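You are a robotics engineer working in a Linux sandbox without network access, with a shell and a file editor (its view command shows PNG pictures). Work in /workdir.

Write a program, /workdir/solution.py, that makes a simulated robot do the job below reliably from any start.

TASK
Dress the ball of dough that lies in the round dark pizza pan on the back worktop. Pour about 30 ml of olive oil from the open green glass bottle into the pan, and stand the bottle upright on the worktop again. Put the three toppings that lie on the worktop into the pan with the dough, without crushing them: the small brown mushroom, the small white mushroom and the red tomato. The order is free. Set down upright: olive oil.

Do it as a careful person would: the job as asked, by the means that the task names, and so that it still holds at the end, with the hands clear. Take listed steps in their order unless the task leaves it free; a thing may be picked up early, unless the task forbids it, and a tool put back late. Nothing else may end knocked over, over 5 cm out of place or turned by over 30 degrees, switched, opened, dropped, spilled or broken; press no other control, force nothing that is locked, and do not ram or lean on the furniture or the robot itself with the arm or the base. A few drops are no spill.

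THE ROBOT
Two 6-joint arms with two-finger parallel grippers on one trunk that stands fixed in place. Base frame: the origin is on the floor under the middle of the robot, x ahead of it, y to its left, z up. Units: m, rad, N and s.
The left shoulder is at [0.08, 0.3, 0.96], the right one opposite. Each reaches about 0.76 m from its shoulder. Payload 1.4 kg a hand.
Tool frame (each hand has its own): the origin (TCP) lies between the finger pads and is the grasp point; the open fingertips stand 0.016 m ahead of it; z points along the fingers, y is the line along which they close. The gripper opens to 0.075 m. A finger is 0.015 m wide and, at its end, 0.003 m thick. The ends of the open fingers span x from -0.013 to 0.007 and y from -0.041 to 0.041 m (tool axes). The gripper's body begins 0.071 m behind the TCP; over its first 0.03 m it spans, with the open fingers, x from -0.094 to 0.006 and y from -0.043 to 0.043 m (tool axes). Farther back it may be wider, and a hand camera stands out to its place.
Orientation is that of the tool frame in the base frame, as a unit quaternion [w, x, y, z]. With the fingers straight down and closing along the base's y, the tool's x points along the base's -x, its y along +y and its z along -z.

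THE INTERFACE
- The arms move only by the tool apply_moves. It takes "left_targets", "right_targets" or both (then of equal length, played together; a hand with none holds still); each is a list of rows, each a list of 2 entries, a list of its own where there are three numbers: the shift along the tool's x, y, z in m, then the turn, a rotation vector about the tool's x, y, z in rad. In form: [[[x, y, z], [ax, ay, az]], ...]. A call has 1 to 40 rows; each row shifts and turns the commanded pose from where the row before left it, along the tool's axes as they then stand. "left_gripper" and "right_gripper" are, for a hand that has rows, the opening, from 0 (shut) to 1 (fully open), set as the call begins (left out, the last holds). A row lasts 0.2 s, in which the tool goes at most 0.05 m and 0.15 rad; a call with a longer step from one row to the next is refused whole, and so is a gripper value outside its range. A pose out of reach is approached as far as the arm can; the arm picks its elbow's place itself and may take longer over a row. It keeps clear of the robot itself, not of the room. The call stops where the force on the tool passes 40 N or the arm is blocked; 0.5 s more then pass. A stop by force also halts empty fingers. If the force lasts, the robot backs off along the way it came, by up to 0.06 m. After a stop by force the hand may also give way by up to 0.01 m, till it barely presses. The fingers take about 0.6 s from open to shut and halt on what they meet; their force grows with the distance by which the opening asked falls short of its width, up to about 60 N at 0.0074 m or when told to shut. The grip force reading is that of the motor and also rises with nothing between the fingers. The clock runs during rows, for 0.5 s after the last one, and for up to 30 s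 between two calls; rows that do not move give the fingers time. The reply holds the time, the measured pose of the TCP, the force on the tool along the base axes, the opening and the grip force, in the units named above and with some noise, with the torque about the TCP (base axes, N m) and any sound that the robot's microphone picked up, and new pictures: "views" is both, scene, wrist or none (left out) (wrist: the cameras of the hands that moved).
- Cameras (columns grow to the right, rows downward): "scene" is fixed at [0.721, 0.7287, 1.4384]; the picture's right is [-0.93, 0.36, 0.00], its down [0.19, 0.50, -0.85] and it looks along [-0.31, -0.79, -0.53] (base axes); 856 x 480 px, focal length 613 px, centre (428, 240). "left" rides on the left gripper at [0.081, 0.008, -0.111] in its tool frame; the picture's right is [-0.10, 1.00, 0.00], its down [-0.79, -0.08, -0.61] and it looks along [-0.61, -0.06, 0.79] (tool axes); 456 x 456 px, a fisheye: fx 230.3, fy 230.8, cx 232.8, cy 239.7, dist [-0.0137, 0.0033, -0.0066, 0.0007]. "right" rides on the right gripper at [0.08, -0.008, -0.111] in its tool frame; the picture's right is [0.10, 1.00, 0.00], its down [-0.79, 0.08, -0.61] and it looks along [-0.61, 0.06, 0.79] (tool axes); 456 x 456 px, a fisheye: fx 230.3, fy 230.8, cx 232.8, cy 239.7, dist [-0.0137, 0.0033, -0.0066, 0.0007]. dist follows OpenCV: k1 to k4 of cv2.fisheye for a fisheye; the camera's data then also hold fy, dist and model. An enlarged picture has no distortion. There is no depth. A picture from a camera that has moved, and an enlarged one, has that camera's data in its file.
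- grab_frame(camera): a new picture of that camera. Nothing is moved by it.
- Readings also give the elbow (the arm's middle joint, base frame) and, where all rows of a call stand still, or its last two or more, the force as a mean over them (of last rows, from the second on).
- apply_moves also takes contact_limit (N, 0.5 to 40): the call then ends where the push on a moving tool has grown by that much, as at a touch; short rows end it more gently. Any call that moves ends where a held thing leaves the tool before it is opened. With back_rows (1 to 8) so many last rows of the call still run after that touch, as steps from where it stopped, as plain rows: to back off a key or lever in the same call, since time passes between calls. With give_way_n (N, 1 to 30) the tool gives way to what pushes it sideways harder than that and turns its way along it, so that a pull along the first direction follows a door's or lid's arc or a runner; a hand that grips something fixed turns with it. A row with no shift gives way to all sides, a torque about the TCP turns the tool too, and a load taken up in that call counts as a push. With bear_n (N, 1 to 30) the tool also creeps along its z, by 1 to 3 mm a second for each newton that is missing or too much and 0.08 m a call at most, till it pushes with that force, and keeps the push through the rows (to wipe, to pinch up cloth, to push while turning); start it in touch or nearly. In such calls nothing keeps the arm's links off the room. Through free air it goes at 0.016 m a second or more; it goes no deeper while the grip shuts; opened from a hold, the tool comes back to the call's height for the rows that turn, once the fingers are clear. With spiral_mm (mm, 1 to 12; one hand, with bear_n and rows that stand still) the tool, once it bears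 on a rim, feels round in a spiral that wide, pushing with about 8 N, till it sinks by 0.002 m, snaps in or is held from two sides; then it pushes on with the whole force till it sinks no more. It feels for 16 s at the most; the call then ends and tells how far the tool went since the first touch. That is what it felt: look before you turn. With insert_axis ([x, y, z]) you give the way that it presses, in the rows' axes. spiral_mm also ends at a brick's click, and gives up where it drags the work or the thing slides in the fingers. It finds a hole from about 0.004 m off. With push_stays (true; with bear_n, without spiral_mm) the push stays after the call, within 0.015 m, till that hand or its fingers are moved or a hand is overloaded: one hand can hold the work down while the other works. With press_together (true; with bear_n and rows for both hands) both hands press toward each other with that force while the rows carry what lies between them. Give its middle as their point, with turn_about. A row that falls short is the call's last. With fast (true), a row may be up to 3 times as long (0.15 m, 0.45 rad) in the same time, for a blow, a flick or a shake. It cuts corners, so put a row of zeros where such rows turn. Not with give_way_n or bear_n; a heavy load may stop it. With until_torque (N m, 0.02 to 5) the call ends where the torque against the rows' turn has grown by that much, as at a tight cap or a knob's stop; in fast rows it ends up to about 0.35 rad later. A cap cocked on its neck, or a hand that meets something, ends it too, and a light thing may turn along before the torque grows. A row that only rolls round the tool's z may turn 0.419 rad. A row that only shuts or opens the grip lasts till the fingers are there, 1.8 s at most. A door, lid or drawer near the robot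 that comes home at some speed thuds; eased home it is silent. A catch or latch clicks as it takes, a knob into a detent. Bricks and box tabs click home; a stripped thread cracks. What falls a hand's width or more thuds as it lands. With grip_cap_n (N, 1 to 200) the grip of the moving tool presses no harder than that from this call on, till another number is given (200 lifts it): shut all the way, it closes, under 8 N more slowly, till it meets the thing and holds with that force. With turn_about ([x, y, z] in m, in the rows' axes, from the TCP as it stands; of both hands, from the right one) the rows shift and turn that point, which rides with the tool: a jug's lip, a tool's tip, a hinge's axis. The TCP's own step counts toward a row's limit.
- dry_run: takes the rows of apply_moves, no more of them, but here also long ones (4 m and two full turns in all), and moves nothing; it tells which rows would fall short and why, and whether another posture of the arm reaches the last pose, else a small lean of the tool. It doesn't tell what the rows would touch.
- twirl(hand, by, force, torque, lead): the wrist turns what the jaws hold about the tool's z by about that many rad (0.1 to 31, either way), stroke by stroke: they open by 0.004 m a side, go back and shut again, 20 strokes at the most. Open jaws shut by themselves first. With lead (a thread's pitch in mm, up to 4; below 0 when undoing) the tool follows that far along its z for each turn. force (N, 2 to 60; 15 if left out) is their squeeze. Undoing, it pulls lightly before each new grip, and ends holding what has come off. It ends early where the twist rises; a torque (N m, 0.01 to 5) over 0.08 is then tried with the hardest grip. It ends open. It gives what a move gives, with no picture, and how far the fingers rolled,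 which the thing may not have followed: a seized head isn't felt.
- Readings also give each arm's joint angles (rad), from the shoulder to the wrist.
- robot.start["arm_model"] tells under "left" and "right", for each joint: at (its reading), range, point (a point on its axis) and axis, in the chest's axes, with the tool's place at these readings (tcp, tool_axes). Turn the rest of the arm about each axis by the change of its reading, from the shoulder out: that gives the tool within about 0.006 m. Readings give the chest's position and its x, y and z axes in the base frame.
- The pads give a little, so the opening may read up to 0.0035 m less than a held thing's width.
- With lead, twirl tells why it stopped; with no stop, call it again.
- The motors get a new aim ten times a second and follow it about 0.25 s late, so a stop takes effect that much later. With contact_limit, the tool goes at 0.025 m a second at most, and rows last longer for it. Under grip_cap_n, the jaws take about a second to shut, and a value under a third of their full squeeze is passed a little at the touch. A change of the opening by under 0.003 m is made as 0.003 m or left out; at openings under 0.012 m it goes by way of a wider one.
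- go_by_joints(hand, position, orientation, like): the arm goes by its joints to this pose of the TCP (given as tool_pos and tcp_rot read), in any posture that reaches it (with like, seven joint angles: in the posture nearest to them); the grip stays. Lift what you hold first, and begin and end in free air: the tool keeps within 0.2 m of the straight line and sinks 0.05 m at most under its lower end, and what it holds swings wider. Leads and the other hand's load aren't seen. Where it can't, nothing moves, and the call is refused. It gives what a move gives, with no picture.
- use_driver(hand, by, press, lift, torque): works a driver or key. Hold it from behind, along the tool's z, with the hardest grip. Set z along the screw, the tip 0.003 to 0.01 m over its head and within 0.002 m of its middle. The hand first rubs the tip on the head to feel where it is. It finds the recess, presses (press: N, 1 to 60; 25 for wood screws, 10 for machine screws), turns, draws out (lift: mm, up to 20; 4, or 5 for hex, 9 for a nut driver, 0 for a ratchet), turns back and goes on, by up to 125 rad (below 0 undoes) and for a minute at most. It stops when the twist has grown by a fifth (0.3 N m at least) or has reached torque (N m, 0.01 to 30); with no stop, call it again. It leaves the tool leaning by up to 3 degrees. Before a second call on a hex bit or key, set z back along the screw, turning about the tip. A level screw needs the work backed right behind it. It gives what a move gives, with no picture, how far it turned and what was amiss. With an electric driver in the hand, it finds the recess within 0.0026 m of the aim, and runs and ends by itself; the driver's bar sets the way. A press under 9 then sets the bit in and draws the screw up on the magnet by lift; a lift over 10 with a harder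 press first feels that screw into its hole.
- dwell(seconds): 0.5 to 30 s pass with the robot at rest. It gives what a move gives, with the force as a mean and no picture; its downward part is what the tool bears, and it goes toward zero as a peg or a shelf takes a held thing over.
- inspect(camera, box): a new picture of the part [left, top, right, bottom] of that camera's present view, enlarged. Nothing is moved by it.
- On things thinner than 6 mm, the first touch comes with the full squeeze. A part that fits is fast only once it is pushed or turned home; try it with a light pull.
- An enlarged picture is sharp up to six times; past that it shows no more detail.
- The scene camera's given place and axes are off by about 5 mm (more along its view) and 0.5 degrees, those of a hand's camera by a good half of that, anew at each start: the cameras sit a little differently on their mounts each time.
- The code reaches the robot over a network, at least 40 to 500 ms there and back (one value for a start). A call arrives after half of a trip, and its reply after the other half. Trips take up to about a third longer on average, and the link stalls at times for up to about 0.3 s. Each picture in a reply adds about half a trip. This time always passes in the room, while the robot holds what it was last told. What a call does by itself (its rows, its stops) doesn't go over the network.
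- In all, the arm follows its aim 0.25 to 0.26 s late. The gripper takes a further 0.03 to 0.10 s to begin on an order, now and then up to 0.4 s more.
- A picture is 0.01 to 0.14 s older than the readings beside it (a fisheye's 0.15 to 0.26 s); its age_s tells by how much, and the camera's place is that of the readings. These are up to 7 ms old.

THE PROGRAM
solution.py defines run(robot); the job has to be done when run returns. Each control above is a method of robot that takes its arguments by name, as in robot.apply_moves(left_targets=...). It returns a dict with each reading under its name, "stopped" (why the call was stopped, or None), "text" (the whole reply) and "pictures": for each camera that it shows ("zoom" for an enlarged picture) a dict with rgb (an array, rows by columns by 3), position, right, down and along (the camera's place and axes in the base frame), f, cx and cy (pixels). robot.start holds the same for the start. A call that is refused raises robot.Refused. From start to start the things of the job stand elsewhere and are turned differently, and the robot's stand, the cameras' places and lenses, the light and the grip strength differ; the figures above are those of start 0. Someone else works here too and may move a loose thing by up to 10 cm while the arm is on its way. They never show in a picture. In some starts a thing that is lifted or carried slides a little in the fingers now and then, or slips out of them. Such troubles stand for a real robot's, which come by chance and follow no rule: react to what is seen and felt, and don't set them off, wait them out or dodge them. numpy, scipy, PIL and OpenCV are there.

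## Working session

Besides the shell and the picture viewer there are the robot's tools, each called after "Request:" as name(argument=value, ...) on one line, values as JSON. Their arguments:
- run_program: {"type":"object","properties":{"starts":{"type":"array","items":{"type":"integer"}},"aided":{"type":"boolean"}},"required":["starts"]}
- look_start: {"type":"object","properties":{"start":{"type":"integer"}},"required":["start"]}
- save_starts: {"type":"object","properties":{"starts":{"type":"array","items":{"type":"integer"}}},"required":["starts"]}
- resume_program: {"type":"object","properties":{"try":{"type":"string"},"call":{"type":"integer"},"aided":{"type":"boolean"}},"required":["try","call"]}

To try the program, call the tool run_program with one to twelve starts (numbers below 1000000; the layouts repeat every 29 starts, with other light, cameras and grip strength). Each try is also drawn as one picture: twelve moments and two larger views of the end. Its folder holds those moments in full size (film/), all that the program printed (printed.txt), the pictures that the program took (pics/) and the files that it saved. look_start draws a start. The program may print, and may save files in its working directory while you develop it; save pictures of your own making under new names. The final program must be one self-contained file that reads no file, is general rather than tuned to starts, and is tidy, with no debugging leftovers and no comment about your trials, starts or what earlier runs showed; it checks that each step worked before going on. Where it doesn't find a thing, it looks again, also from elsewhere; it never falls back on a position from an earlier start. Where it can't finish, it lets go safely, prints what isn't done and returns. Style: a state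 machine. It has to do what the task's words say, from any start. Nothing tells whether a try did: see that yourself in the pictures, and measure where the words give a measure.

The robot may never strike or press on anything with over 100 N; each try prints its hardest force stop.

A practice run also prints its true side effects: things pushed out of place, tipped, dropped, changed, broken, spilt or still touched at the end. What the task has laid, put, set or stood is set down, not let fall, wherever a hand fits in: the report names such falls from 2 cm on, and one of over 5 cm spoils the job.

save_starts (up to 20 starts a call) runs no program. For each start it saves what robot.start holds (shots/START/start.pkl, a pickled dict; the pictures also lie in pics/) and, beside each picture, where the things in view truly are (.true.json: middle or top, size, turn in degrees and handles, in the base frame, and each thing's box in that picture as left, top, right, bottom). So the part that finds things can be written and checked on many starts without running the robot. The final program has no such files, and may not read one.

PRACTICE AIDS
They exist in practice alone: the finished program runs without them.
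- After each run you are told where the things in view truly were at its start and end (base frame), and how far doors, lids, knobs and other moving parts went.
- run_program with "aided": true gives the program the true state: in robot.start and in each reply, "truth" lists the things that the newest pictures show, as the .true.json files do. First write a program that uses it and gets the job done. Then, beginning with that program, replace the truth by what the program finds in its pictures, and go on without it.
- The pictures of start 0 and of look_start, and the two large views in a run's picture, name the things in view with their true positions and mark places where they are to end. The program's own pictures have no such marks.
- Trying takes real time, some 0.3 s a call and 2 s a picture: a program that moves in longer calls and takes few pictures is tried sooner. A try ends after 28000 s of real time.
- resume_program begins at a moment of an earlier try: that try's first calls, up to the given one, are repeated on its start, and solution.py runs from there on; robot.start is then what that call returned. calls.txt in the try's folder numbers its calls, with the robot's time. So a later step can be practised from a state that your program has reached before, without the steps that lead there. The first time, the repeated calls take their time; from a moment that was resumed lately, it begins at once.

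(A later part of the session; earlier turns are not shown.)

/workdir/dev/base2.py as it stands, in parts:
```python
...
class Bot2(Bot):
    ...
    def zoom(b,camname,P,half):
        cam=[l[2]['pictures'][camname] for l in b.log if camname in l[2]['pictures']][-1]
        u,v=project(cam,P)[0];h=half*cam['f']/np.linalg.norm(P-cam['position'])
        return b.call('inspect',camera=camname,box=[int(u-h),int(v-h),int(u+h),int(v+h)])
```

```bash
cd /workdir; sed -n 860,1230p solution.py
```

```text
        apart = np.linalg.norm(middles[..., None, :] - other_middles, axis=-1) - other_radii - 0.01
        return (np.dstack([gaps, ground, apart]).min(-1) - radii).min(-1)


# ------------------------------------------------------------------ planning

ROOMY = 0.03
STANDOFFS = (0.09, 0.045, 0.0)
LIFT, RETREAT = 0.055, 0.05
DETOURS = [(0, 0.012), (0.015, 0), (0.03, 0), (0.015, 0.015), (0.045, 0), (0.03, 0.025), (0.06, 0.01), (0.09, 0.01)]
PITCHES = rad([58, 51, 66, 45, 40, 36, 33, 74, 82])
SPOT_BEARINGS = {"white": rad(-70), "tomato": rad(-160), "brown": rad(100)}


def lifted(position, rotation, height=LIFT):
    """A pose above the given one, drawn back a little to spare a stretched arm."""
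    return position + height * (UP - 0.25 * at_height(rotation[:, 2], 0.0)), rotation


def backed(position, rotation, distance):
    return position - distance * rotation[:, 2], rotation


def awkwardness(arm, swing):
    """Turning the hand aside counts more where the wrist then swings out over the cluttered ends of the worktop."""
    return abs(swing) * (2.5 if swing * arm.side < 0 else 1)


def strain(path):
    """A nearly straight arm is to be avoided: it is slow, and its force readings are poor."""
    return 0.03 * max(rad(55) - min(q[2] for q in path), 0)


def best_of(options):
    return max(options, key=lambda option: option[0], default=None)


def routes(arm, goal):
    """Ways to goal, the preferred ones first. What is held stays low and over the worktop."""
    yield [goal]
    direct = np.linspace(arm.q, goal, 7)[1:-1]
    for inward, height in DETOURS if arm.holds else []:
        path = [arm.solve(position + [-inward, 0, height], rotation, q)
                for q, position, rotation in zip(direct, *arm.pose(direct))]
        yield [q for q in path if q is not None] + [goal]
    for height in (0.04, 0.09, 0.15, 0.22):
        up, down = arm.rise(arm.q, height), arm.rise(goal, height)[::-1]
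        yield up + [goal]
        yield down + [goal]
        yield up + down + [goal]
        if not arm.holds:
            yield up + [arm.home] + down + [goal]


def plan_route(world, arm, goal):
    """Postures that lead to goal with room to spare, round or over things if need be."""
    rated, room = [], 0.021 if arm.holds else ROOMY
    for path in routes(arm, goal):
        postures = dense([arm.q] + path)
        gaps, positions = world.clearance(arm, postures), arm.pose(postures)[0]
        wanted = np.minimum(*(gaps[end] + 0.2 * np.linalg.norm(positions - positions[end], axis=1) for end in (0, -1)))
        rated.append(((gaps - np.minimum(wanted, room)).min(), gaps.min() - min(gaps[0], 0.006), path))
        if best_of(rated)[0] > (-0.003 if len(rated) <= len(DETOURS) else -0.007):
            break
    _, spare, path = best_of(rated)
    if spare < -0.003:
        raise Trouble("there is no free way")
    return path


def plan_spot(world, arm, name, pitch, held):
    """The score and tool pose for setting down a topping, held at that point of the tool, beside the dough."""
    thing, options = ROUND[name], []
    grip = gripping(2 * thing.radius + 0.012)
    others = [other for other in world.known & set(ROUND) if other != name]
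    for angle in rad(np.arange(0, 360, 15)):
        spot = at_height(world.pan + 0.1 * heading(angle)[:2], PAN_FLOOR + max(world.middle(name)[2] - WORKTOP, 0.02))
        room = min(np.linalg.norm(spot[:2] - world.place(other)) - ROUND[other].radius - thing.radius
                   + 0.015 * (other == "dough") for other in others)
        for swing in rad([0, 20, -20]) if room > 0.015 else []:
            rotation = attitude(bearing(spot - arm.shoulder) + swing, pitch)
            pose = spot - rotation @ held, rotation
            path = arm.follow([lifted(*pose), pose, backed(*pose, RETREAT)])
            if path is not None:
                gap = min(world.clearance(arm, dense(path), grip, without=name).min(),
                          world.clearance(arm, path[-1:], FINGERS, without=name)[0], 0.018)
                options.append((gap + 0.5 * min(room - ROOMY, 0) - 0.004 * abs(swing) - strain(path)
                                + 0.002 * (np.cos(angle - SPOT_BEARINGS[name]) - 1), pose))
    return best_of(options)


def topping_grasp_pose(world, name, rotation):
    """At full stretch, where the fingers lie low, they take the thing nearer to their tips."""
    middle, low = world.middle(name), -rotation[2, 2] < np.sin(rad(38))
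    return backed(at_height(middle, max(middle[2], WORKTOP + 0.024)), rotation, 0.006 * low)


def topping_grasps(world, arm, name, pitch):
    """The scores and tool axes of the free ways to a topping at that pitch."""
    for swing in rad([0, 15, -15, 30, -30, 45, -45, 60, -60]):
        pose = topping_grasp_pose(world, name, attitude(bearing(world.middle(name) - arm.shoulder) + swing, pitch))
        path = arm.follow([backed(*pose, STANDOFFS[0]), pose, lifted(*pose)])
        if path is not None:
            gap = min(world.clearance(arm, dense(path), FINGERS, without=name).min(), 0.025)
            if gap > 0.002:
                yield gap - 0.004 * awkwardness(arm, swing) - strain(path), pose[1]


def plan_topping_grasp(world, name):
    """The arm and tool axes with which a topping is best taken and set down again."""
    options = []
    for arm in sorted(world.arms, key=lambda arm: np.linalg.norm(world.middle(name) - arm.shoulder)):
        for pitch in PITCHES:
            grasps = list(topping_grasps(world, arm, name, pitch))
            if grasps:
                score, rotation = best_of(grasps)
                spot = plan_spot(world, arm, name, pitch, np.zeros(3))
                options.append((score + (spot[0] if spot else -0.01) - 0.006 * abs(pitch - rad(55)), arm, rotation))
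                if options[-1][0] > 0.038:
                    return arm, rotation
        if options and best_of(options)[0] > 0.02:
            break
    if not options:
        raise Trouble(f"the {ROUND[name].label} cannot be reached")
    return best_of(options)[1:]


def bottle_grasp_pose(world, rotation, height):
    return at_height(world.place("bottle") + 0.008 * unit(rotation[:2, 2]), WORKTOP + height), rotation


def plan_bottle_grasp(world, arm):
    """The tool axes and the height for taking the bottle from the side."""
    options = []
    for height, pitch, dislike in ((0.095, rad(21), 0.0), (0.102, rad(24), 0.002), (0.110, rad(27), 0.005)):
        for swing in rad([0, 12, -12, 24, -24, 36, -36]):
            rotation = attitude(bearing(world.middle("bottle") - arm.shoulder) + swing, pitch)
            pose = bottle_grasp_pose(world, rotation, height)
            path = arm.follow([backed(*pose, STANDOFFS[0]), pose, lifted(*pose)])
            if path is not None:
                gap = min(world.clearance(arm, dense(path), FINGERS, without="bottle").min(), 0.025)
                if gap > 0.003:
                    options.append((gap - dislike - 0.01 * awkwardness(arm, swing), rotation, height))
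    if not options:
        raise Trouble("the bottle cannot be reached")
    return best_of(options)[1:]


def plan_pour_spot(world, arm):
    """Where the oil is to land: on the pan's floor near the robot, well clear of the dough and the wall."""
    angles = rad(180 + arm.side * np.array([50, 35, 65, 20, 5, -10]))
    spots = world.pan + 0.098 * heading(angles)[:, :2]
    return spots[np.argmax(np.minimum(np.linalg.norm(spots - world.place("dough"), axis=1), 0.09))]


def plan_pour(world, arm, spot, foot, axis):
    """Postures that roll the held bottle, a step at a time, from upright until its mouth is low over the spot."""
    mouth, grasp_pitch, options = foot + BOTTLE_HEIGHT * axis, np.arctan2(-axis[2], -axis[0]), []
    rolls = rad(np.r_[0:78:8, 78:102:0.8])
    for low_pitch, swing in [(rad(pitch), rad(swing)) for pitch in (5, 14) for swing in (15, 5, 25, -5, 35)]:
        yaw, poses = bearing(at_height(spot, 0.0) - arm.shoulder) + arm.side * swing, []
        for roll in rolls:
            pitch = np.interp(roll, rad([0, 64]), [grasp_pitch, low_pitch])
            rotation = attitude(yaw, pitch, arm.side * roll)
            rising = (rotation @ axis)[2]
            height = WORKTOP + 0.08 + BOTTLE_HEIGHT * max(rising, 0) + 0.031 * np.sqrt(1 - min(rising ** 2, 1))
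            short = 0.08 * max(1 - roll / rad(56), 0) * heading(yaw + arm.side * rad(70))
            poses.append((at_height(spot, height) + short - rotation @ mouth, rotation))
        path = arm.follow(poses, arm.q)
        if path is not None:
            gap = min(world.clearance(arm, path).min(), 0.025)
            if gap > 0.003:
                options.append((gap - strain(path) - 0.001 * len(options), path))
                if options[-1][0] > 0.015:
                    break
    if not options:
        raise Trouble("there is no room to pour")
    return best_of(options)[1]


def bars_way(world, arm, stand):
    """Whether the bottle, set down there, would leave no roomy way to a topping near it."""
    later = copy(world)
    later.clutter = world.clutter + bottle_cylinders(*stand[:2])
    near = [name for name in world.known.intersection(TOPPINGS)
            if np.linalg.norm(world.place(name) - stand[:2]) < 0.15 and not world.in_pan(world.place(name))]
    return any(all(score < 0.012 for pitch in PITCHES[:4] for score, _ in topping_grasps(later, arm, name, pitch))
               for name in near)


def plan_stand(world, arm, wish, yaw, pose_at):
    """The handy place for the bottle nearest to wish, and the hand's yaw there; pose_at makes a tool pose of them."""
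    options = []
    for shift in [np.zeros(3)] + [distance * heading(angle) for distance in (0.02, 0.04, 0.07, 0.1)
                                  for angle in rad([-90, 90, -45, 45, 0])]:
        stand = wish + shift
        for way in (yaw, bearing(stand - arm.shoulder)):
            pose = pose_at(stand, way)
            path = arm.follow([lifted(*pose), pose, backed(*pose, 0.06)], arm.q, SLACK)
            if path is not None and np.linalg.norm(stand[:2] - world.pan) > PAN_RADIUS + 0.033:
                gap = min(world.clearance(arm, dense(path[:2])).min(),
                          world.clearance(arm, dense(path[1:]), FINGERS).min(), 0.002)
                if gap == 0.002 and not bars_way(world, arm, stand):
                    return stand, way
                options.append((gap, stand, way))
    return best_of(options)[1:] if options else (wish, yaw)


def plan_view(world, arm, target, views):
    """The first posture with room to spare in which the camera sees target from (yaw, elevation, distance)."""
    for yaw, elevation, distance in views:
        rotation = attitude(yaw + arm.side * rad(12), elevation + rad(5))
        eye = target - distance * attitude(yaw, elevation)[:, 2]
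        q = arm.solve(eye - rotation @ CAMERA, rotation)
        if q is not None and world.clearance(arm, [q])[0] > ROOMY:
            return q
    raise Trouble("there is no place to look from")


# ------------------------------------------------------------------ the robot

STILL = [[0.0, 0.0, 0.0], [0.0, 0.0, 0.0]]
TOUCH = 5.0  # more upward force than the joints' friction explains


class Body:
    """Moves the arms and takes pictures."""

    def __init__(self, robot):
        self.robot = robot
        self.arms = Arm("left", robot.start), Arm("right", robot.start)
        self.world = Map(self.arms)
        self.time = 0.0

    def note(self, reply):
        self.time = reply["time_s"]
        for arm in self.arms:
            arm.read(reply)

    def play(self, arm, rows, **options):
        for first in range(0, len(rows), 40):
            try:
                reply = self.robot.apply_moves(**{arm.name + "_targets": rows[first:first + 40]}, **options)
            except self.robot.Refused as refusal:
                arm.restart()
                raise Trouble(f"a move was refused: {refusal}")
            self.note(reply)
            if reply["stopped"] or "out of reach" in reply["text"]:
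                arm.restart()
                raise Trouble(reply["stopped"] or f"the {arm.name} hand fell short")

    def move(self, arm, path, speed=1.0, load=None, trim=None):
        load, trim = arm.load if load is None else load, arm.trim if trim is None else trim
        self.play(arm, arm.rows(path, speed, load, trim) + [STILL])

    def straight(self, arm, pose, **options):
        """Moves the tool to a pose near by in a straight line."""
        start = arm.pose(arm.q)[0]
        path = arm.follow([((start + pose[0]) / 2, pose[1]), pose], arm.q, SLACK)
        if path is None:
            raise Trouble(f"the {arm.name} hand cannot get there")
        self.move(arm, path, **options)

    def travel(self, arm, goal, **options):
        self.move(arm, plan_route(self.world, arm, goal), trim=np.zeros(6), **options)

    def travel_to(self, arm, pose, **options):
        goal = arm.solve(*pose, slack=SLACK)
        if goal is None:
            raise Trouble(f"the {arm.name} hand cannot get there")
        self.travel(arm, goal, **options)

    def go_home(self, *arms):
        for arm in arms:
            if abs(arm.q - arm.home).max() > 0.15:
                self.travel(arm, arm.home)

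    def withdraw(self, arm, distance):
        """Draws the open hand back along its fingers, as far as it can up to distance."""
        pose = arm.pose(arm.q)
        for way in np.arange(distance, 0.02, -0.015):
            path = arm.follow([backed(*pose, way / 2), backed(*pose, way)], arm.q, SLACK)
            if path is not None:
                return self.move(arm, path, speed=0.5)

    def settle(self, arm, tolerance, tries=3):
        """Makes up for what the soft joints fall short by, but eases off if the hand has come down on something."""
        for _ in range(tries):
            self.come_to_rest(arm)
            (p0, r0), (p1, r1) = arm.pose(), arm.pose(arm.q)
            if arm.upthrust > TOUCH:
                return self.straight(arm, (at_height(p1, p0[2] + 0.003), r1), speed=0.3, trim=np.zeros(6))
            if max(np.linalg.norm(p1 - p0), 0.1 * np.linalg.norm(turn_vector(r0.T @ r1))) < tolerance:
                return
            self.move(arm, [arm.q], trim=arm.trim + np.clip(0.7 * (arm.aim - arm.reading), -0.03, 0.03))

    def fingers(self, arm, width, force=200, rows=3):
        self.play(arm, [STILL] * rows, grip_cap_n=force, **{arm.name + "_gripper": float(min(width / OPENING, 1))})

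    def wait(self, seconds):
        self.note(self.robot.dwell(seconds=seconds))

    def come_to_rest(self, arm):
        for _ in range(4):
            before = arm.reading
            self.wait(0.5)
            if abs(arm.reading - before).max() < 0.004:
                return

    def picture(self, arm):
        """A picture from an arm's camera, or without an arm from the scene camera."""
        if not arm:
            return Picture(self.robot.grab_frame(camera="scene")["pictures"]["scene"])
        self.come_to_rest(arm)
        picture = Picture(self.robot.grab_frame(camera=arm.name)["pictures"][arm.name])
        picture.correct(*arm.correction(arm.offset))
        return picture

    def look(self, arm):
        """A new picture, with which the map is updated, and the round things that it shows."""
        picture = self.picture(arm)
        return picture, self.world.absorb({arm: picture})

    def enlarged(self, arm, box):
        picture = Picture(self.robot.inspect(camera=arm.name, box=box)["pictures"]["zoom"])
        picture.correct(*arm.correction(arm.offset))
        return picture


# ------------------------------------------------------------------ the state machine

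# (x, y outward, z, yaw outward, pitch) of further places to look from, high over everything
LOOKOUTS = [(0.38, 0.14, 1.11, rad(10), rad(50)), (0.48, 0.20, 1.11, rad(-15), rad(53)),
            (0.38, 0.38, 1.11, rad(-20), rad(50))]


class Job:
    """Each state is a method that does one step, checks it and returns the next state."""
    TRIES, TROUBLES, STEPS = 6, 25, 300

    def __init__(self, robot):
        self.body = Body(robot)
        self.world = self.body.world
        self.pourer, self.watcher = self.body.arms
        self.tries = dict.fromkeys(["bottle", *TOPPINGS], 0)
        self.missing, self.checked = {*THINGS, "pan"}, False
        self.arm = self.target = None
        self.setbacks, self.least_width = 0, 0.0  # troubles since the grasp; the opening under which it is lost
        self.held = self.origin = self.grasp_axes = None  # the topping in the tool frame; where and how it was taken
        self.foot = self.axis = None  # the bottle in the tool frame
        self.stand = self.stand_yaw = self.stand_trim = None  # where the bottle belongs, and how it was taken there
        self.spot = self.box = self.puddle = None  # where the oil lands, and what the free hand sees of it
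        self.tilts, self.oil, self.oil_done = [], 0.0, False

    def run(self):
        state, troubles = self.raise_hands, 0
        for _ in range(self.STEPS):
            try:
                state = state()
            except (Trouble, ValueError, self.body.robot.Refused) as trouble:
                print(f"{state.__name__}: {trouble}")
                troubles += 1
                holding = any(arm.holds for arm in self.body.arms)
                state = self.recover if troubles < self.TROUBLES or holding else None
            if state is None:
                break
        self.report()

    # ---- looking and choosing

    def raise_hands(self):
```

```bash
cd /workdir; sed -n 1230,1640p solution.py
```

```text
    def raise_hands(self):
        for arm in self.body.arms:
            self.body.move(arm, arm.rise(arm.q, max(1.12 - arm.pose()[0][2], 0.01)) + [arm.home], speed=0.8)
        return self.survey

    def survey(self):
        """Finds everything afresh, with the hands at home."""
        body, world = self.body, self.world
        body.go_home(*body.arms)
        pictures = {arm: body.picture(arm) for arm in (*body.arms, None)}
        self.missing = {*THINGS, "pan"}
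        self.take_stock(pictures)
        world.clutter = [(*post, 0.028, WORKTOP + 0.15) for post in find_brown_posts(pictures.values())
                         if all(np.linalg.norm(post - world.place(name)) > 0.045 for name in world.known)]
        if self.missing or any(self.tries.get(name, 0) > 2 for name in world.lost):
            return self.search
        world.lost.clear()
        return self.choose

    def take_stock(self, pictures):
        world = self.world
        self.missing -= world.absorb(pictures)
        for arm, picture in pictures.items():
            if world.absorb_bottle(arm, picture):
                self.missing.discard("bottle")
        if "dough" not in self.missing and world.absorb_pan(pictures.values()):
            self.missing.discard("pan")

    def search(self):
        """Looks from elsewhere for what is missing."""
        body, world = self.body, self.world
        world.lose(*self.missing)
        for x, y, z, yaw, pitch in LOOKOUTS:
            for arm in body.arms:
                body.travel_to(arm, (np.array([x, y * arm.side, z]), attitude(yaw * arm.side, pitch)))
                self.take_stock({arm: body.picture(arm), None: body.picture(None)})
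                body.go_home(arm)
            if not self.missing:
                break
        world.lost &= self.missing
        return self.choose

    def undone(self):
        in_pan = [name for name in self.world.known if self.world.in_pan(self.world.place(name))]
        toppings = [name for name in TOPPINGS if name not in in_pan]
        return toppings if self.oil_done and "bottle" not in in_pan else ["bottle", *toppings]

    def choose(self):
        """Picks the next thing to handle; when none is left, everything is looked over once more."""
        for name in self.undone():
            if self.tries[name] < self.TRIES and not self.missing & {name, "pan"}:
                self.target, self.checked = name, False
                self.tries[name] += 1
                return self.watch_pan if name == "bottle" else self.take_topping
        if self.checked:
            return None
        self.checked = True
        return self.survey

    def approach(self, arm, grasp_pose, find):
        """Brings the open hand to the target in stages, looking at each; False if the target has been moved."""
        body, world = self.body, self.world
        self.arm, self.setbacks, planned = arm, 0, world.place(self.target)
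        body.travel_to(arm, backed(*grasp_pose(), STANDOFFS[0]))
        for standoff in STANDOFFS[1:] + (None,):
            if not find() and standoff is not None:
                world.lose(self.target)
                raise Trouble(f"the {label(self.target)} is not where it was")
            if np.linalg.norm(world.place(self.target) - planned) > 0.025:
                body.withdraw(arm, 0.05)
                return False
            if standoff is not None or np.linalg.norm(grasp_pose()[0] - arm.pose()[0]) > 0.004:
                body.straight(arm, backed(*grasp_pose(), standoff or 0.0), speed=0.5)
                body.settle(arm, 0.003)
        return True

    # ---- the oil

    def watch_pan(self):
        """Brings the free hand's camera to where it sees the oil land."""
        body, world, arm = self.body, self.world, self.watcher
        self.spot = plan_pour_spot(world, self.pourer)
        views = [(-arm.side * rad(yaw), rad(elevation), distance) for elevation in (48, 42)
                 for distance in (0.36, 0.32) for yaw in (68, 56, 80, 44)]
        body.travel(arm, plan_view(world, arm, at_height(self.spot, PAN_FLOOR), views))
        return self.carry_bottle if self.pourer.holds else self.sight_bottle

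    def sees_bottle(self):
        return self.world.absorb_bottle(self.pourer, self.body.look(self.pourer)[0])

    def sight_bottle(self):
        """Looks at the bottle from close by, but from a height at which the hand cannot touch it."""
        world, arm = self.world, self.pourer
        rotation = attitude(bearing(world.middle("bottle") - arm.shoulder), rad(48))
        self.body.travel_to(arm, backed(at_height(world.place("bottle"), WORKTOP + 0.15), rotation, 0.125))
        self.sees_bottle()
        return self.take_bottle

    def take_bottle(self):
        body, world, arm = self.body, self.world, self.pourer
        rotation, height = plan_bottle_grasp(world, arm)
        if not self.approach(arm, lambda: bottle_grasp_pose(world, rotation, height), self.sees_bottle):
            return self.choose
        body.fingers(arm, 0, rows=5)
        if not 0.054 < arm.width < 0.066:
            raise Trouble("the fingers did not close on the bottle")
        position, rotation = arm.pose()
        foot, self.tilts = world.middle("bottle") - BOTTLE_MIDDLE * UP, []
        if self.stand is None:
            self.stand, self.stand_yaw, self.stand_trim = foot, bearing(rotation[:, 2]), arm.trim
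        self.hold_bottle((foot - position) @ rotation * [1, 0, 1], UP @ rotation)
        body.straight(arm, (position + 0.012 * UP, rotation), speed=0.25, load=BOTTLE_WEIGHT)
        body.straight(arm, lifted(position, rotation, 0.07), speed=0.3, trim=np.zeros(6))
        body.settle(arm, 0.012, tries=2)
        self.check_bottle()
        return self.stand_bottle if self.oil_done else self.carry_bottle

    def hold_bottle(self, foot, axis):
        """Notes how the bottle sits in the tool frame."""
        arm, self.foot, self.axis = self.pourer, foot, axis
        heights = np.array([0.018, 0.05, 0.08, 0.11, 0.135, 0.165, 0.187])
        balls = np.c_[foot + heights[:, None] * axis, np.interp(heights, *BOTTLE.T) + 0.002]
        arm.holds, arm.grip, arm.mass_at = "bottle", gripping(arm.width, balls), foot + BOTTLE_MASS_HEIGHT * axis
        self.least_width = arm.width - 0.006

    def check_bottle(self):
        """Makes sure that the bottle is still held, and follows it if it has slid."""
        arm = self.pourer
        picture, _ = self.body.look(arm)
        if arm.width < self.least_width:
            raise Trouble("the bottle has slipped")
        position, rotation = arm.pose()
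        foot, axis, quality = measure_bottle(picture, position + rotation @ self.foot, rotation @ self.axis,
                                             0.008, 0.05, up_to=0.085)
        foot, axis = (foot - position) @ rotation, axis @ rotation
        if quality > 0.5 and np.linalg.norm(foot - self.foot) > 0.007:
            self.hold_bottle(foot, axis)

    def tilt(self, q):
        return np.arccos(np.clip((self.pourer.pose(q)[1] @ self.axis)[2], -1, 1))

    def pan_in_place(self):
        """Looks whether the pan still stands where the pour was aimed."""
        picture, seen = self.body.look(self.watcher)
        if "dough" not in seen:
            raise Trouble("the pan is not in sight")
        floor = at_height(self.world.pan, PAN_FLOOR) + PAN_RADIUS * heading(np.linspace(0, 2 * np.pi, 24))
        pixels = np.clip(picture.project(floor), 0, picture.size - 1)
        self.box = [int(n) for n in (*pixels.min(0), *pixels.max(0))]
        return np.linalg.norm(plan_pour_spot(self.world, self.pourer) - self.spot) < 0.015

    def carry_bottle(self):
        """Takes the bottle over the pan and tips it as far as is sure to bring no oil."""
        body, world, arm = self.body, self.world, self.pourer
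        if not self.pan_in_place():
            return self.watch_pan
        body.travel(arm, plan_pour(world, arm, self.spot, self.foot, self.axis)[0], speed=0.5)
        body.settle(arm, 0.008)
        self.check_bottle()
        if not self.pan_in_place():
            return self.watch_pan
        self.tilts = plan_pour(world, arm, self.spot, self.foot, self.axis)
        body.move(arm, [q for q in self.tilts if self.tilt(q) < DRY_TILT], speed=0.6)
        body.settle(arm, 0.008)
        if not self.pan_in_place():
            raise Trouble("the pan has been moved")
        return self.start_flow

    def measure_oil(self):
        arm, view = self.pourer, self.body.enlarged(self.watcher, self.box)
        if arm.width < self.least_width:
            raise Trouble("the bottle has slipped")
        self.oil = self.puddle.volume(view, arm.balls(arm.reading + arm.offset, arm.grip))
        return view

    def start_flow(self):
        """Tips the bottle in small steps until oil runs into the pan."""
        body, arm, dry = self.body, self.pourer, self.oil < 0.2
        views = [body.enlarged(self.watcher, self.box) if dry else self.measure_oil()] * 2
        before = 0.0 if dry else self.oil + 0.3
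        for q in self.tilts:
            if self.tilt(q) >= DRY_TILT:
                if dry:
                    self.puddle = Puddle(self.world.pan, self.spot, views[-2])
                body.move(arm, [q])
                views.append(self.measure_oil())
                if self.oil > before + 0.2:
                    return self.dose
        self.tries["bottle"] = self.TRIES
        raise Trouble("no oil came")

    def roll(self, angle):
        """Tips the bottle farther, or back, by the last joint alone."""
        arm = self.pourer
        q = arm.q - arm.side * angle * np.eye(6)[5]
        if abs(q[5] - arm.offset[5]) > arm.limits[1, 5] or self.tilt(q) > rad(105):
            raise Trouble("the bottle cannot be tipped any farther")
        self.body.move(arm, [q])

    def dose(self):
        """Keeps a thin stream going, stops short, lets the puddle spread, and tops it up if need be."""
        body = self.body
        for _ in range(4):
            rate = 0.5
            while self.oil + 1.5 + 3.5 * rate < OIL_WANTED:
                before, began = self.oil, body.time
                self.roll(rad(0.25) if rate < np.clip((OIL_WANTED - self.oil) / 10, 0.45, 1.2) else 0.0)
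                self.measure_oil()
                rate = max(self.oil - before, 0) / (body.time - began)
            self.roll(rad(-7))
            body.wait(8)
            self.measure_oil()
            if self.oil > OIL_WANTED - 1.3:
                break
            self.roll(rad(7))
        return self.right_bottle

    def right_bottle(self):
        """Rights the bottle over the pan, the way it was tipped."""
        arm = self.pourer
        self.oil_done = self.oil > 0.8 * OIL_WANTED
        path = [q for q in self.tilts[::-1] if self.tilt(q) < self.tilt(arm.q) - rad(4)]
        if path:
            self.body.move(arm, path, speed=0.6)
        self.tilts = []
        self.check_bottle()
        return self.stand_bottle

    def stand_bottle(self):
        """Carries the bottle back and sets it down where it stood, or beside that place if it is in the way."""
        body, world, arm = self.body, self.world, self.pourer

        def pose_at(foot, yaw):
            rotation = attitude(yaw, np.arctan2(-self.axis[2], -self.axis[0]))
            return foot - rotation @ self.foot, rotation

        for _ in range(3):
            stand, yaw = plan_stand(world, arm, self.stand, self.stand_yaw, pose_at)
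            body.travel_to(arm, lifted(*pose_at(stand, yaw), 0.06), speed=0.5)
            body.settle(arm, 0.006)
            self.check_bottle()
            if np.linalg.norm(plan_stand(world, arm, stand, yaw, pose_at)[0] - stand) < 0.01:
                break
        body.straight(arm, pose_at(stand + 0.015 * UP, yaw), speed=0.4)
        body.settle(arm, 0.004)
        body.straight(arm, pose_at(stand - 0.002 * UP, yaw), speed=0.2, load=0.0, trim=self.stand_trim)
        self.stand, self.stand_yaw = stand, yaw
        return self.release_bottle

    def release_bottle(self):
        body, world, arm = self.body, self.world, self.pourer
        arm.holds, arm.grip = None, FINGERS
        world.put("bottle", self.stand, 0.01)
        body.fingers(arm, arm.width + 0.006)
        body.fingers(arm, OPENING)
        body.withdraw(arm, STANDOFFS[0])
        if not self.sees_bottle():
            world.lose("bottle")
            return self.survey
        return self.choose

    # ---- the toppings

    def take_topping(self):
        body, world, name = self.body, self.world, self.target
        body.go_home(*body.arms)
        arm, rotation = plan_topping_grasp(world, name)
        if not self.approach(arm, lambda: topping_grasp_pose(world, name, rotation), lambda: name in body.look(arm)[1]):
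            return self.choose
        body.fingers(arm, 0, force=SOFT_GRIP, rows=7)
        if not ROUND[name].radius < arm.width < 0.071:
            world.lose(name)
            raise Trouble(f"the fingers did not close on the {label(name)}")
        position, rotation = arm.pose()
        self.origin, self.grasp_axes, self.least_width = world.middle(name), rotation, 0.5 * arm.width
        self.hold_topping((self.origin - position) @ rotation)
        body.straight(arm, lifted(position, rotation), speed=0.4, trim=np.zeros(6))
        body.settle(arm, 0.012, tries=2)
        self.check_topping()
        return self.place_topping

    def hold_topping(self, held):
        """Notes where the topping's middle sits in the tool frame."""
        arm, self.held = self.arm, held * [1, 0, 1]
        arm.holds, arm.grip = self.target, gripping(arm.width, np.r_[self.held, ROUND[self.target].radius])

    def check_topping(self):
        """Makes sure that the topping is still held, and follows it if it has slid."""
        arm, thing = self.arm, self.world.looks(self.target)
        picture, _ = self.body.look(arm)
        if arm.width < self.least_width:
            raise Trouble(f"the {thing.label} has slipped")
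        position, rotation = arm.pose()
        view = position + rotation @ self.held - picture.position
        sighting = measure_round(picture, thing, unit(view), thing.radius / np.linalg.norm(view), held=True)
        if sighting is not None:
            # the fingers cover its sides, so only its direction counts, not its size
            middle = picture.position + picture.axes @ unit(sighting.offset) * np.linalg.norm(view)
            held = (middle - position) @ rotation
            if 0.003 < np.linalg.norm(held - self.held) < 0.025:
                self.hold_topping(held)

    def place_topping(self):
        """Carries the topping to a free spot beside the dough and sets it down there."""
        body, world, arm, name = self.body, self.world, self.arm, self.target
        pitch = np.arcsin(-self.grasp_axes[2, 2])
        spots = [(plan_spot(world, arm, name, pitch + lean, self.held), lean) for lean in rad([0, -7, 7, -14, 14])]
        spot = best_of([(spot[0] - 0.04 * abs(lean), spot[1]) for spot, lean in spots if spot])
        if spot is None:
            raise Trouble("there is no room in the pan")
        (position, rotation), pan = spot[1], world.pan
        middle = position + rotation @ self.held
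        body.travel_to(arm, lifted(position, rotation), speed=0.6)
        self.check_topping()
        picture, seen = body.look(world.other(arm))
        if "dough" not in seen and self.setbacks == 0 and not world.shows_pan(picture):
            raise Trouble("the pan is not in sight")
        if np.linalg.norm(world.pan - pan) > 0.02:
            return self.place_topping
        return self.set_down(middle + at_height(world.pan - pan, 0.0), rotation)

    def carry_back(self):
        """Takes the topping back over where it lay, so that both hands see the pan; in the end it is put back."""
        self.body.travel_to(self.arm, lifted(self.origin - self.grasp_axes @ self.held, self.grasp_axes), speed=0.5)
        self.check_topping()
        self.body.look(self.world.other(self.arm))
        return self.place_topping if self.setbacks < 3 else self.set_down(self.origin, self.grasp_axes)

    def set_down(self, middle, rotation):
        body, arm = self.body, self.arm
        body.straight(arm, (middle + 0.014 * UP - rotation @ self.held, rotation), speed=0.4)
        body.settle(arm, 0.003)
        self.check_topping()
        body.straight(arm, (middle + 0.001 * UP - rotation @ self.held, rotation), speed=0.3)
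        body.settle(arm, 0.004, tries=2)
        arm.holds, arm.grip = None, gripping(arm.width + 0.014)
        self.world.put(self.target, middle, 0.01)
        body.fingers(arm, arm.width + 0.014, force=SOFT_GRIP, rows=4)
        body.withdraw(arm, RETREAT)
        body.fingers(arm, OPENING, rows=1)
        arm.grip = FINGERS
        return self.choose if self.target in body.look(arm)[1] else self.survey

    # ---- when something has gone wrong

    def recover(self):
        """Sets down what is still held, frees the hand, and has everything looked at again."""
        body, arm = self.body, self.arm
        if arm is None:
            return self.survey
        body.come_to_rest(arm)
        self.setbacks += 1
        position, rotation = arm.pose()
        if arm.holds and self.setbacks < 5:
            if arm.holds != "bottle" and arm.width > self.least_width:
                return self.carry_back
            if arm.holds == "bottle" and arm.width > self.least_width:
                return self.right_bottle
            if arm.holds == "bottle" and arm.width > 0.02 and position[2] > WORKTOP + BOTTLE_HEIGHT:
                self.hold_bottle(-0.18 * self.axis, self.axis)  # it hangs by its neck
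                return self.right_bottle
        if arm.holds:
            self.world.put(arm.holds, position, 0.03)
            self.world.lose(arm.holds)
        arm.holds, arm.grip, arm.load, self.arm = None, FINGERS, 0.0, None
        body.fingers(arm, OPENING)
        body.withdraw(arm, STANDOFFS[0])
        return self.survey

    def report(self):
        faults = [f"the {label(name)} is not in the pan" for name in self.undone() if name != "bottle"]
        faults += ["the bottle stands in the pan"] * (self.oil_done and "bottle" in self.undone())
        faults += [f"only about {self.oil:.0f} ml of oil is poured"] * (not self.oil_done)
        faults += [f"the {label(name)} was not seen in order at the end" for name in sorted(self.missing)]
        print("Not done: " + "; ".join(faults) if faults else f"Done, with about {self.oil:.0f} ml of oil.")


def run(robot):
    Job(robot).run()
```

```bash
cd /workdir; ls dev tools; cat dev/lev.py; cat dev/hook.py | head -80; cat runs/033_start213/calls.txt | sed -n 50,140p | cut -c1-140
```

```text
dev:
a1.py
a2.py
a3.py
a4.py
a5.py
base.py
base2.py
calls.py
crop.py
data.py
dr.py
e1.py
e2.py
e3.py
e4.py
e5.py
ed.py
em.py
em2.py
ends.py
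ev1.py
ev2.py
fg.py
fit.py
gr.py
hand2.py
hand3.py
hook.py
lev.py
lev2.py
lev3.py
lev4.py
main.py
mp.py
mv.py
obs.pkl
occ.py
p1.py
p2.py
pnp0.py
pnp1.pkl
pnp1.py
pud.py
rc.py
rp.py
rp2.py
sd.py
show.py
st.py
sv.py
t1.py
t10.py
t11.py
t12.py
t13.py
t14.py
t2.py
t3.py
t4.py
t5.py
t6.py
t7.py
t8.py
t9.py
tr.py
trb.py
vis.py
x1.py
x2.py
x3.py
x4.py
x5.py
x6.py
x7.py
x8.py
x9.py

tools:
build.sh
lay.py
m.py
mont.py
import sys;sys.path.insert(0,'dev')
from main import *
import pickle
np.set_printoptions(precision=3,suppress=True,linewidth=200)
RES=0.0003
def rect(p,foot,axis,z0=-0.008,z1=0.125,half=0.036):
    v=p.position-foot;e1=unit(v-axis*(v@axis));e2=np.cross(axis,e1)
    y,z=np.meshgrid(np.arange(-half,half,RES),np.arange(z1,z0,-RES))
    d=v@e1;R=0.0305
    # unwrap the near wall
    x=np.sqrt(np.maximum(R*R-y*y,0))
    im=p.sample(p.rgb,p.project(foot+y[...,None]*e2+x[...,None]*e1+z[...,None]*axis))[...,::-1]
    im=np.clip(255*(im/max(np.percentile(im,70)*2.2,60))**.7,0,255).astype(np.uint8).copy()
    for k in range(0,125,5):
        r=int(round((z1-k/1e3)/RES));im[r,:(22 if k%10==0 else 10)]=(0,255,255);im[r,-(22 if k%10==0 else 10):]=(0,255,255)
        if k%10==0:cv2.putText(im,str(k),(0,r-2),0,.38,(0,255,255))
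    return im
def views(run):
    L=pickle.load(open(f'runs/{run}/log.pkl','rb'));arms=Arm('left',L[0][2]),Arm('right',L[0][2]);out=[]
    for i,(n,kw,r,note) in enumerate(L[1:-1],1):
        if 'left_joint angles' in r:
            for a in arms:a.read(r)
        if n=='grab_frame' and kw['camera']=='left' and note['state'] in('take_bottle','carry_bottle','stand_bottle','release_bottle'):
            x=L[i+1][3]['x'];p=Picture(r['pictures']['left']);p.correct(*arms[0].correction(x[:6]))
            pos,rot=arms[0].pose(arms[0].reading+x[:6])
            if note['arms']['left'][4]: f,a,q=measure_bottle(p,pos+rot@note['foot'],rot@note['axis'],.008,.05,up_to=.085)
            else: f,a,q=measure_bottle(p,at_height(x[24:26],WORKTOP),UP,.005,.015)
            out.append((i,note['state'],p,f,a,q))
    return out
if __name__=='__main__':
    rows=[]
    for run in sys.argv[1:]:
        V=views(run);ims=[]
        for i,st,p,f,a,q in V[:2]+V[-5:]:
            im=rect(p,f,a);cv2.putText(im,f'{i} {st[:5]} {q:.2f} t{np.degrees(np.arccos(a[2])):.1f}',(30,12),0,.45,(255,255,255));ims.append(im)
        rows.append(np.hstack(ims))
    cv2.imwrite('view/a.png',np.vstack(rows))


# ================= development hook (not part of the final program)
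import pickle, time as _time, traceback
np.set_printoptions(precision=4, suppress=True, linewidth=200)
def _truth(r):
    T={}
    for t in r.get('truth',[]):
        n=t['name']
        if n=='mushroom': n='mush'+str(sum(k.startswith('mush') for k in T))
        n={'dough ball':'dough','olive oil bottle':'bottle','pizza pan':'pan','pepper mill':'mill'}.get(n,n)
        if 'centre' in t and (n in('dough','bottle','pan','mill','tomato') or n.startswith('mush')): T[n]=t
    return T
class _Rec:
    def __init__(s,robot):
        s.r=robot;s.start=robot.start;s.Refused=robot.Refused;s.log=[('start',{},robot.start,{})];s.job=None;s.state=''
    def __getattr__(s,name):
        def f(**kw):
            r=getattr(s.r,name)(**kw);j=s.job
            note=dict(state=s.state,target=j.target,x=j.world.state.copy(),known=set(j.world.known),fallen=set(j.world.fallen),pan=j.world.pan,
                      arms={a.name:(a.aim,a.trim,a.commanded,a.load,a.holds) for a in j.body.arms},measured=getattr(j,'measured',None),held=getattr(j,'held',None),foot=getattr(j,'foot',None),axis=getattr(j,'axis',None),spot=getattr(j,'spot',None),oil=j.oil,posts=list(j.world.clutter))
            s.log.append((name,kw,r,note));return r
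        return f
def _dev(robot):
    rec=_Rec(robot);job=Job(rec);rec.job=job
    for n in ('raise_hands survey search right_bottle return_topping choose watch_pan carry_back sight_bottle take_bottle carry_bottle start_flow dose stand_bottle release_bottle take_topping place_topping recover').split():
        if not hasattr(job,n): continue
        def wrap(fn,n=n):
            def g():
                rec.state=n;return fn()
            g.__name__=n;return g
        setattr(job,n,wrap(getattr(job,n)))
    return rec,job
def run(robot):
    rec,job=_dev(robot)
    if 'DEV' in globals(): DEV(rec,job)
    try: job.run()
    finally: pickle.dump(rec.log,open('log.pkl','wb'))
50 67.8 s apply_moves
51 67.8 s inspect
52 68.8 s apply_moves
53 68.9 s inspect
54 69.9 s apply_moves
55 70.0 s inspect
56 71.0 s apply_moves
57 71.0 s inspect
58 72.1 s apply_moves
59 72.1 s inspect
60 73.1 s apply_moves
61 73.2 s inspect
62 74.2 s apply_moves
63 74.3 s inspect
64 75.3 s apply_moves
65 75.3 s inspect
66 76.4 s apply_moves
67 76.4 s inspect
68 77.4 s apply_moves
69 77.5 s inspect
70 78.5 s apply_moves
71 78.6 s inspect
72 79.6 s apply_moves
73 79.6 s inspect
74 80.7 s apply_moves
75 80.7 s inspect
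76 81.7 s apply_moves
77 81.8 s inspect
78 82.8 s apply_moves
79 82.9 s inspect
80 83.9 s apply_moves
81 83.9 s inspect
82 84.9 s apply_moves
83 85.0 s inspect
84 86.0 s apply_moves
85 86.0 s inspect
86 87.1 s apply_moves
87 87.1 s inspect
88 88.1 s apply_moves
89 88.2 s inspect
90 89.2 s apply_moves
91 89.2 s inspect
92 90.5 s apply_moves
93 99.0 s dwell
94 99.1 s inspect
95 100.3 s apply_moves
96 101.4 s apply_moves
97 110.0 s dwell
98 110.0 s inspect
99 111.2 s apply_moves
100 112.4 s apply_moves
101 121.0 s dwell
102 121.0 s inspect
103 122.2 s apply_moves
104 123.4 s apply_moves
105 131.9 s dwell
106 132.0 s inspect
107 133.2 s apply_moves
108 141.0 s apply_moves
109 142.0 s dwell
110 142.1 s grab_frame
111 148.3 s apply_moves
112 149.4 s dwell
113 150.3 s apply_moves
114 151.4 s dwell
115 152.4 s dwell
116 152.5 s grab_frame
117 154.5 s apply_moves
118 155.5 s dwell
119 156.5 s apply_moves
120 157.5 s dwell
121 158.5 s apply_moves
122 159.6 s dwell
123 162.3 s apply_moves
124 163.7 s apply_moves
125 165.0 s apply_moves
126 167.2 s apply_moves
127 168.2 s dwell
128 168.3 s grab_frame
129 171.8 s apply_moves
130 174.8 s apply_moves
131 177.5 s apply_moves
132 178.6 s dwell
133 178.6 s grab_frame
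134 180.4 s apply_moves
135 181.4 s dwell
136 182.4 s apply_moves
137 183.5 s dwell
138 184.5 s dwell
139 184.6 s grab_frame
140 186.3 s apply_moves
```

```bash
cd /workdir; cat dev/pud.py; cat runs/033_start213/pics/053_zoom.json; ls runs | tr '\n' ' '; for r in runs/031_* runs/033_*; do echo $r $(tail -1 $r/printed.txt) $(grep -c inspect $r/calls.txt); done
```

```text
import sys;sys.path.insert(0,'dev')
from main import *
import pickle
np.set_printoptions(precision=3,suppress=True,linewidth=200)
def zooms(run):
    L=pickle.load(open(f'runs/{run}/log.pkl','rb'));arms=Arm('left',L[0][2]),Arm('right',L[0][2]);out=[];t=0
    for i,(n,kw,r,note) in enumerate(L[1:],1):
        if 'left_joint angles' in r:
            for a in arms:a.read(r)
        t=r.get('time_s',t)
        if n=='inspect' and kw['camera']=='right':
            p=Picture(r['pictures']['zoom']);p.correct(*arms[1].correction(note['x'][6:12]))
            rot=arms[0].pose(arms[0].reading+note['x'][:6])[1]
            a=arms[0];h=np.array([0.018,0.05,0.08,0.11,0.135,0.165,0.187]);B=a.balls(a.reading+note['x'][:6],gripping(a.width,np.c_[note['foot']+h[:,None]*note['axis'],np.interp(h,*BOTTLE.T)+.002]))
            out.append(dict(B=B,i=i,t=t,pic=p,note=note,tilt=np.degrees(np.arccos((rot@note['axis'])[2])),j6=np.degrees(arms[0].reading[5]),aim6=np.degrees(note['arms']['left'][0][5])))
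    return L,out
if __name__=='__main__':
  rows=[]
  for run in sys.argv[1:]:
    L,Z=zooms(run);k=[z['note']['state'] for z in Z].index('dose');n=Z[k]['note']
    P=Puddle(n['pan'],n['spot'],Z[k-3]['pic']);print(run,Z[0]['pic'].size,Z[0]['pic'].focal);ims=[];s=''
    for j,z in enumerate(Z[k-3:]):
        v=P.volume(z['pic'],z['B']);W=P.wet(z['pic'],*z['B']);o=z['B'][0]-z['pic'].position;H=~(unit(P.points-z['pic'].position)@unit(o).T<np.sqrt(1-z['B'][1]**2/(o**2).sum(1))).all(-1);s+=f"{z['t']:.0f}s {z['tilt']:.1f} {v:.1f} | "
        im=(255*(z['pic'].sample(z['pic'].rgb,z['pic'].project(P.points))/255)**.7).astype(np.uint8)[...,::-1].copy()
        cv2.drawContours(im,cv2.findContours(H.astype(np.uint8),cv2.RETR_EXTERNAL,cv2.CHAIN_APPROX_SIMPLE)[0],-1,(255,255,0),1);cv2.drawContours(im,cv2.findContours(W.astype(np.uint8),cv2.RETR_EXTERNAL,cv2.CHAIN_APPROX_SIMPLE)[0],-1,(0,0,255),1);cv2.putText(im,f'{v:.1f}',(3,14),0,.5,(0,255,255));ims.append(im)
    print(s[-130:]);rows.append(np.hstack([ims[int(j)] for j in [len(ims)//2,-4,-3,-2]]))
  cv2.imwrite('view/a.png',np.vstack([np.hstack(rows[k:k+2]) for k in range(0,len(rows)-1,2)]))
{"position": [0.371, -0.2992, 1.092], "right": [-0.8582, 0.5111, -0.0476], "down": [0.0908, 0.2425, 0.9659], "along": [0.5052, 0.8247, -0.2545], "f": 432.0, "cx": 165.9, "cy": 492.0, "age_s": 0.236}003_start0 004_start0 005_start0 006_start0 007_start0 008_start0 009_start0 010_start0 011_start10 011_start16 011_start18 011_start25 011_start26 011_start4 012_start10 012_start16 012_start26 012_start4 013_start16 014_start16 015_start1 015_start15 015_start29 015_start31 015_start7 015_start8 016_start13 016_start3 017_start13 017_start20 017_start22 017_start24 018_start12 018_start14 018_start9 019_start104 019_start106 019_start108 019_start110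 019_start112 019_start114 019_start121 019_start122 019_start127 019_start133 020_start110 020_start122 021_start104 021_start110 021_start127 021_start133 022_start110 023_start23 023_start52 023_start81 024_start23 025_start0 026_start4 027_start1 027_start13 027_start22 027_start7 028_start1 028_start13 028_start22 029_start13 029_start24 029_start5 030_start13 030_start20 030_start5 030_start9 031_start203 031_start204 031_start205 031_start206 031_start207 031_start208 031_start209 031_start210 031_start211 031_start212 032_start208 032_start209 032_start211 033_start213 033_start214 033_start215 033_start216 033_start217 033_start218 033_start219 033_start220 033_start221 033_start222 033_start223 033_start224 runs/031_start203 Done, with about 31 ml of oil. 35
runs/031_start204 Done, with about 30 ml of oil. 34
runs/031_start205 Done, with about 29 ml of oil. 29
runs/031_start206 Done, with about 31 ml of oil. 27
runs/031_start207 Done, with about 30 ml of oil. 31
runs/031_start208 Done, with about 28 ml of oil. 38
runs/031_start209 Done, with about 27 ml of oil. 29
runs/031_start210 Done, with about 30 ml of oil. 30
runs/031_start211 Done, with about 28 ml of oil. 30
runs/031_start212 Done, with about 28 ml of oil. 25
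runs/033_start213 Done, with about 28 ml of oil. 28
runs/033_start214 Done, with about 30 ml of oil. 30
runs/033_start215 Done, with about 29 ml of oil. 38
runs/033_start216 Done, with about 29 ml of oil. 33
runs/033_start217 Done, with about 30 ml of oil. 32
runs/033_start218 Done, with about 29 ml of oil. 28
runs/033_start219 Done, with about 31 ml of oil. 31
runs/033_start220 Done, with about 29 ml of oil. 34
runs/033_start221 Done, with about 29 ml of oil. 37
runs/033_start222 Done, with about 29 ml of oil. 37
runs/033_start223 Done, with about 30 ml of oil. 35
runs/033_start224 Done, with about 33 ml of oil. 32
```

```bash
cd /workdir; python - <<'E'
import glob,cv2,numpy as np
ims=[]
for run in ['033_start213','031_start209','033_start224','033_start217']:
    z=sorted(glob.glob(f'runs/{run}/pics/*zoom.png'))
    a,b=cv2.imread(z[0]),cv2.imread(z[-1]);print(a.shape)
    ims.append(np.vstack([cv2.resize(x,(480,400)) for x in (a,b)]))
cv2.imwrite('view/a.png',np.hstack(ims))
E
```

```text
(456, 456, 3)
(456, 456, 3)
(456, 456, 3)
(456, 456, 3)
```

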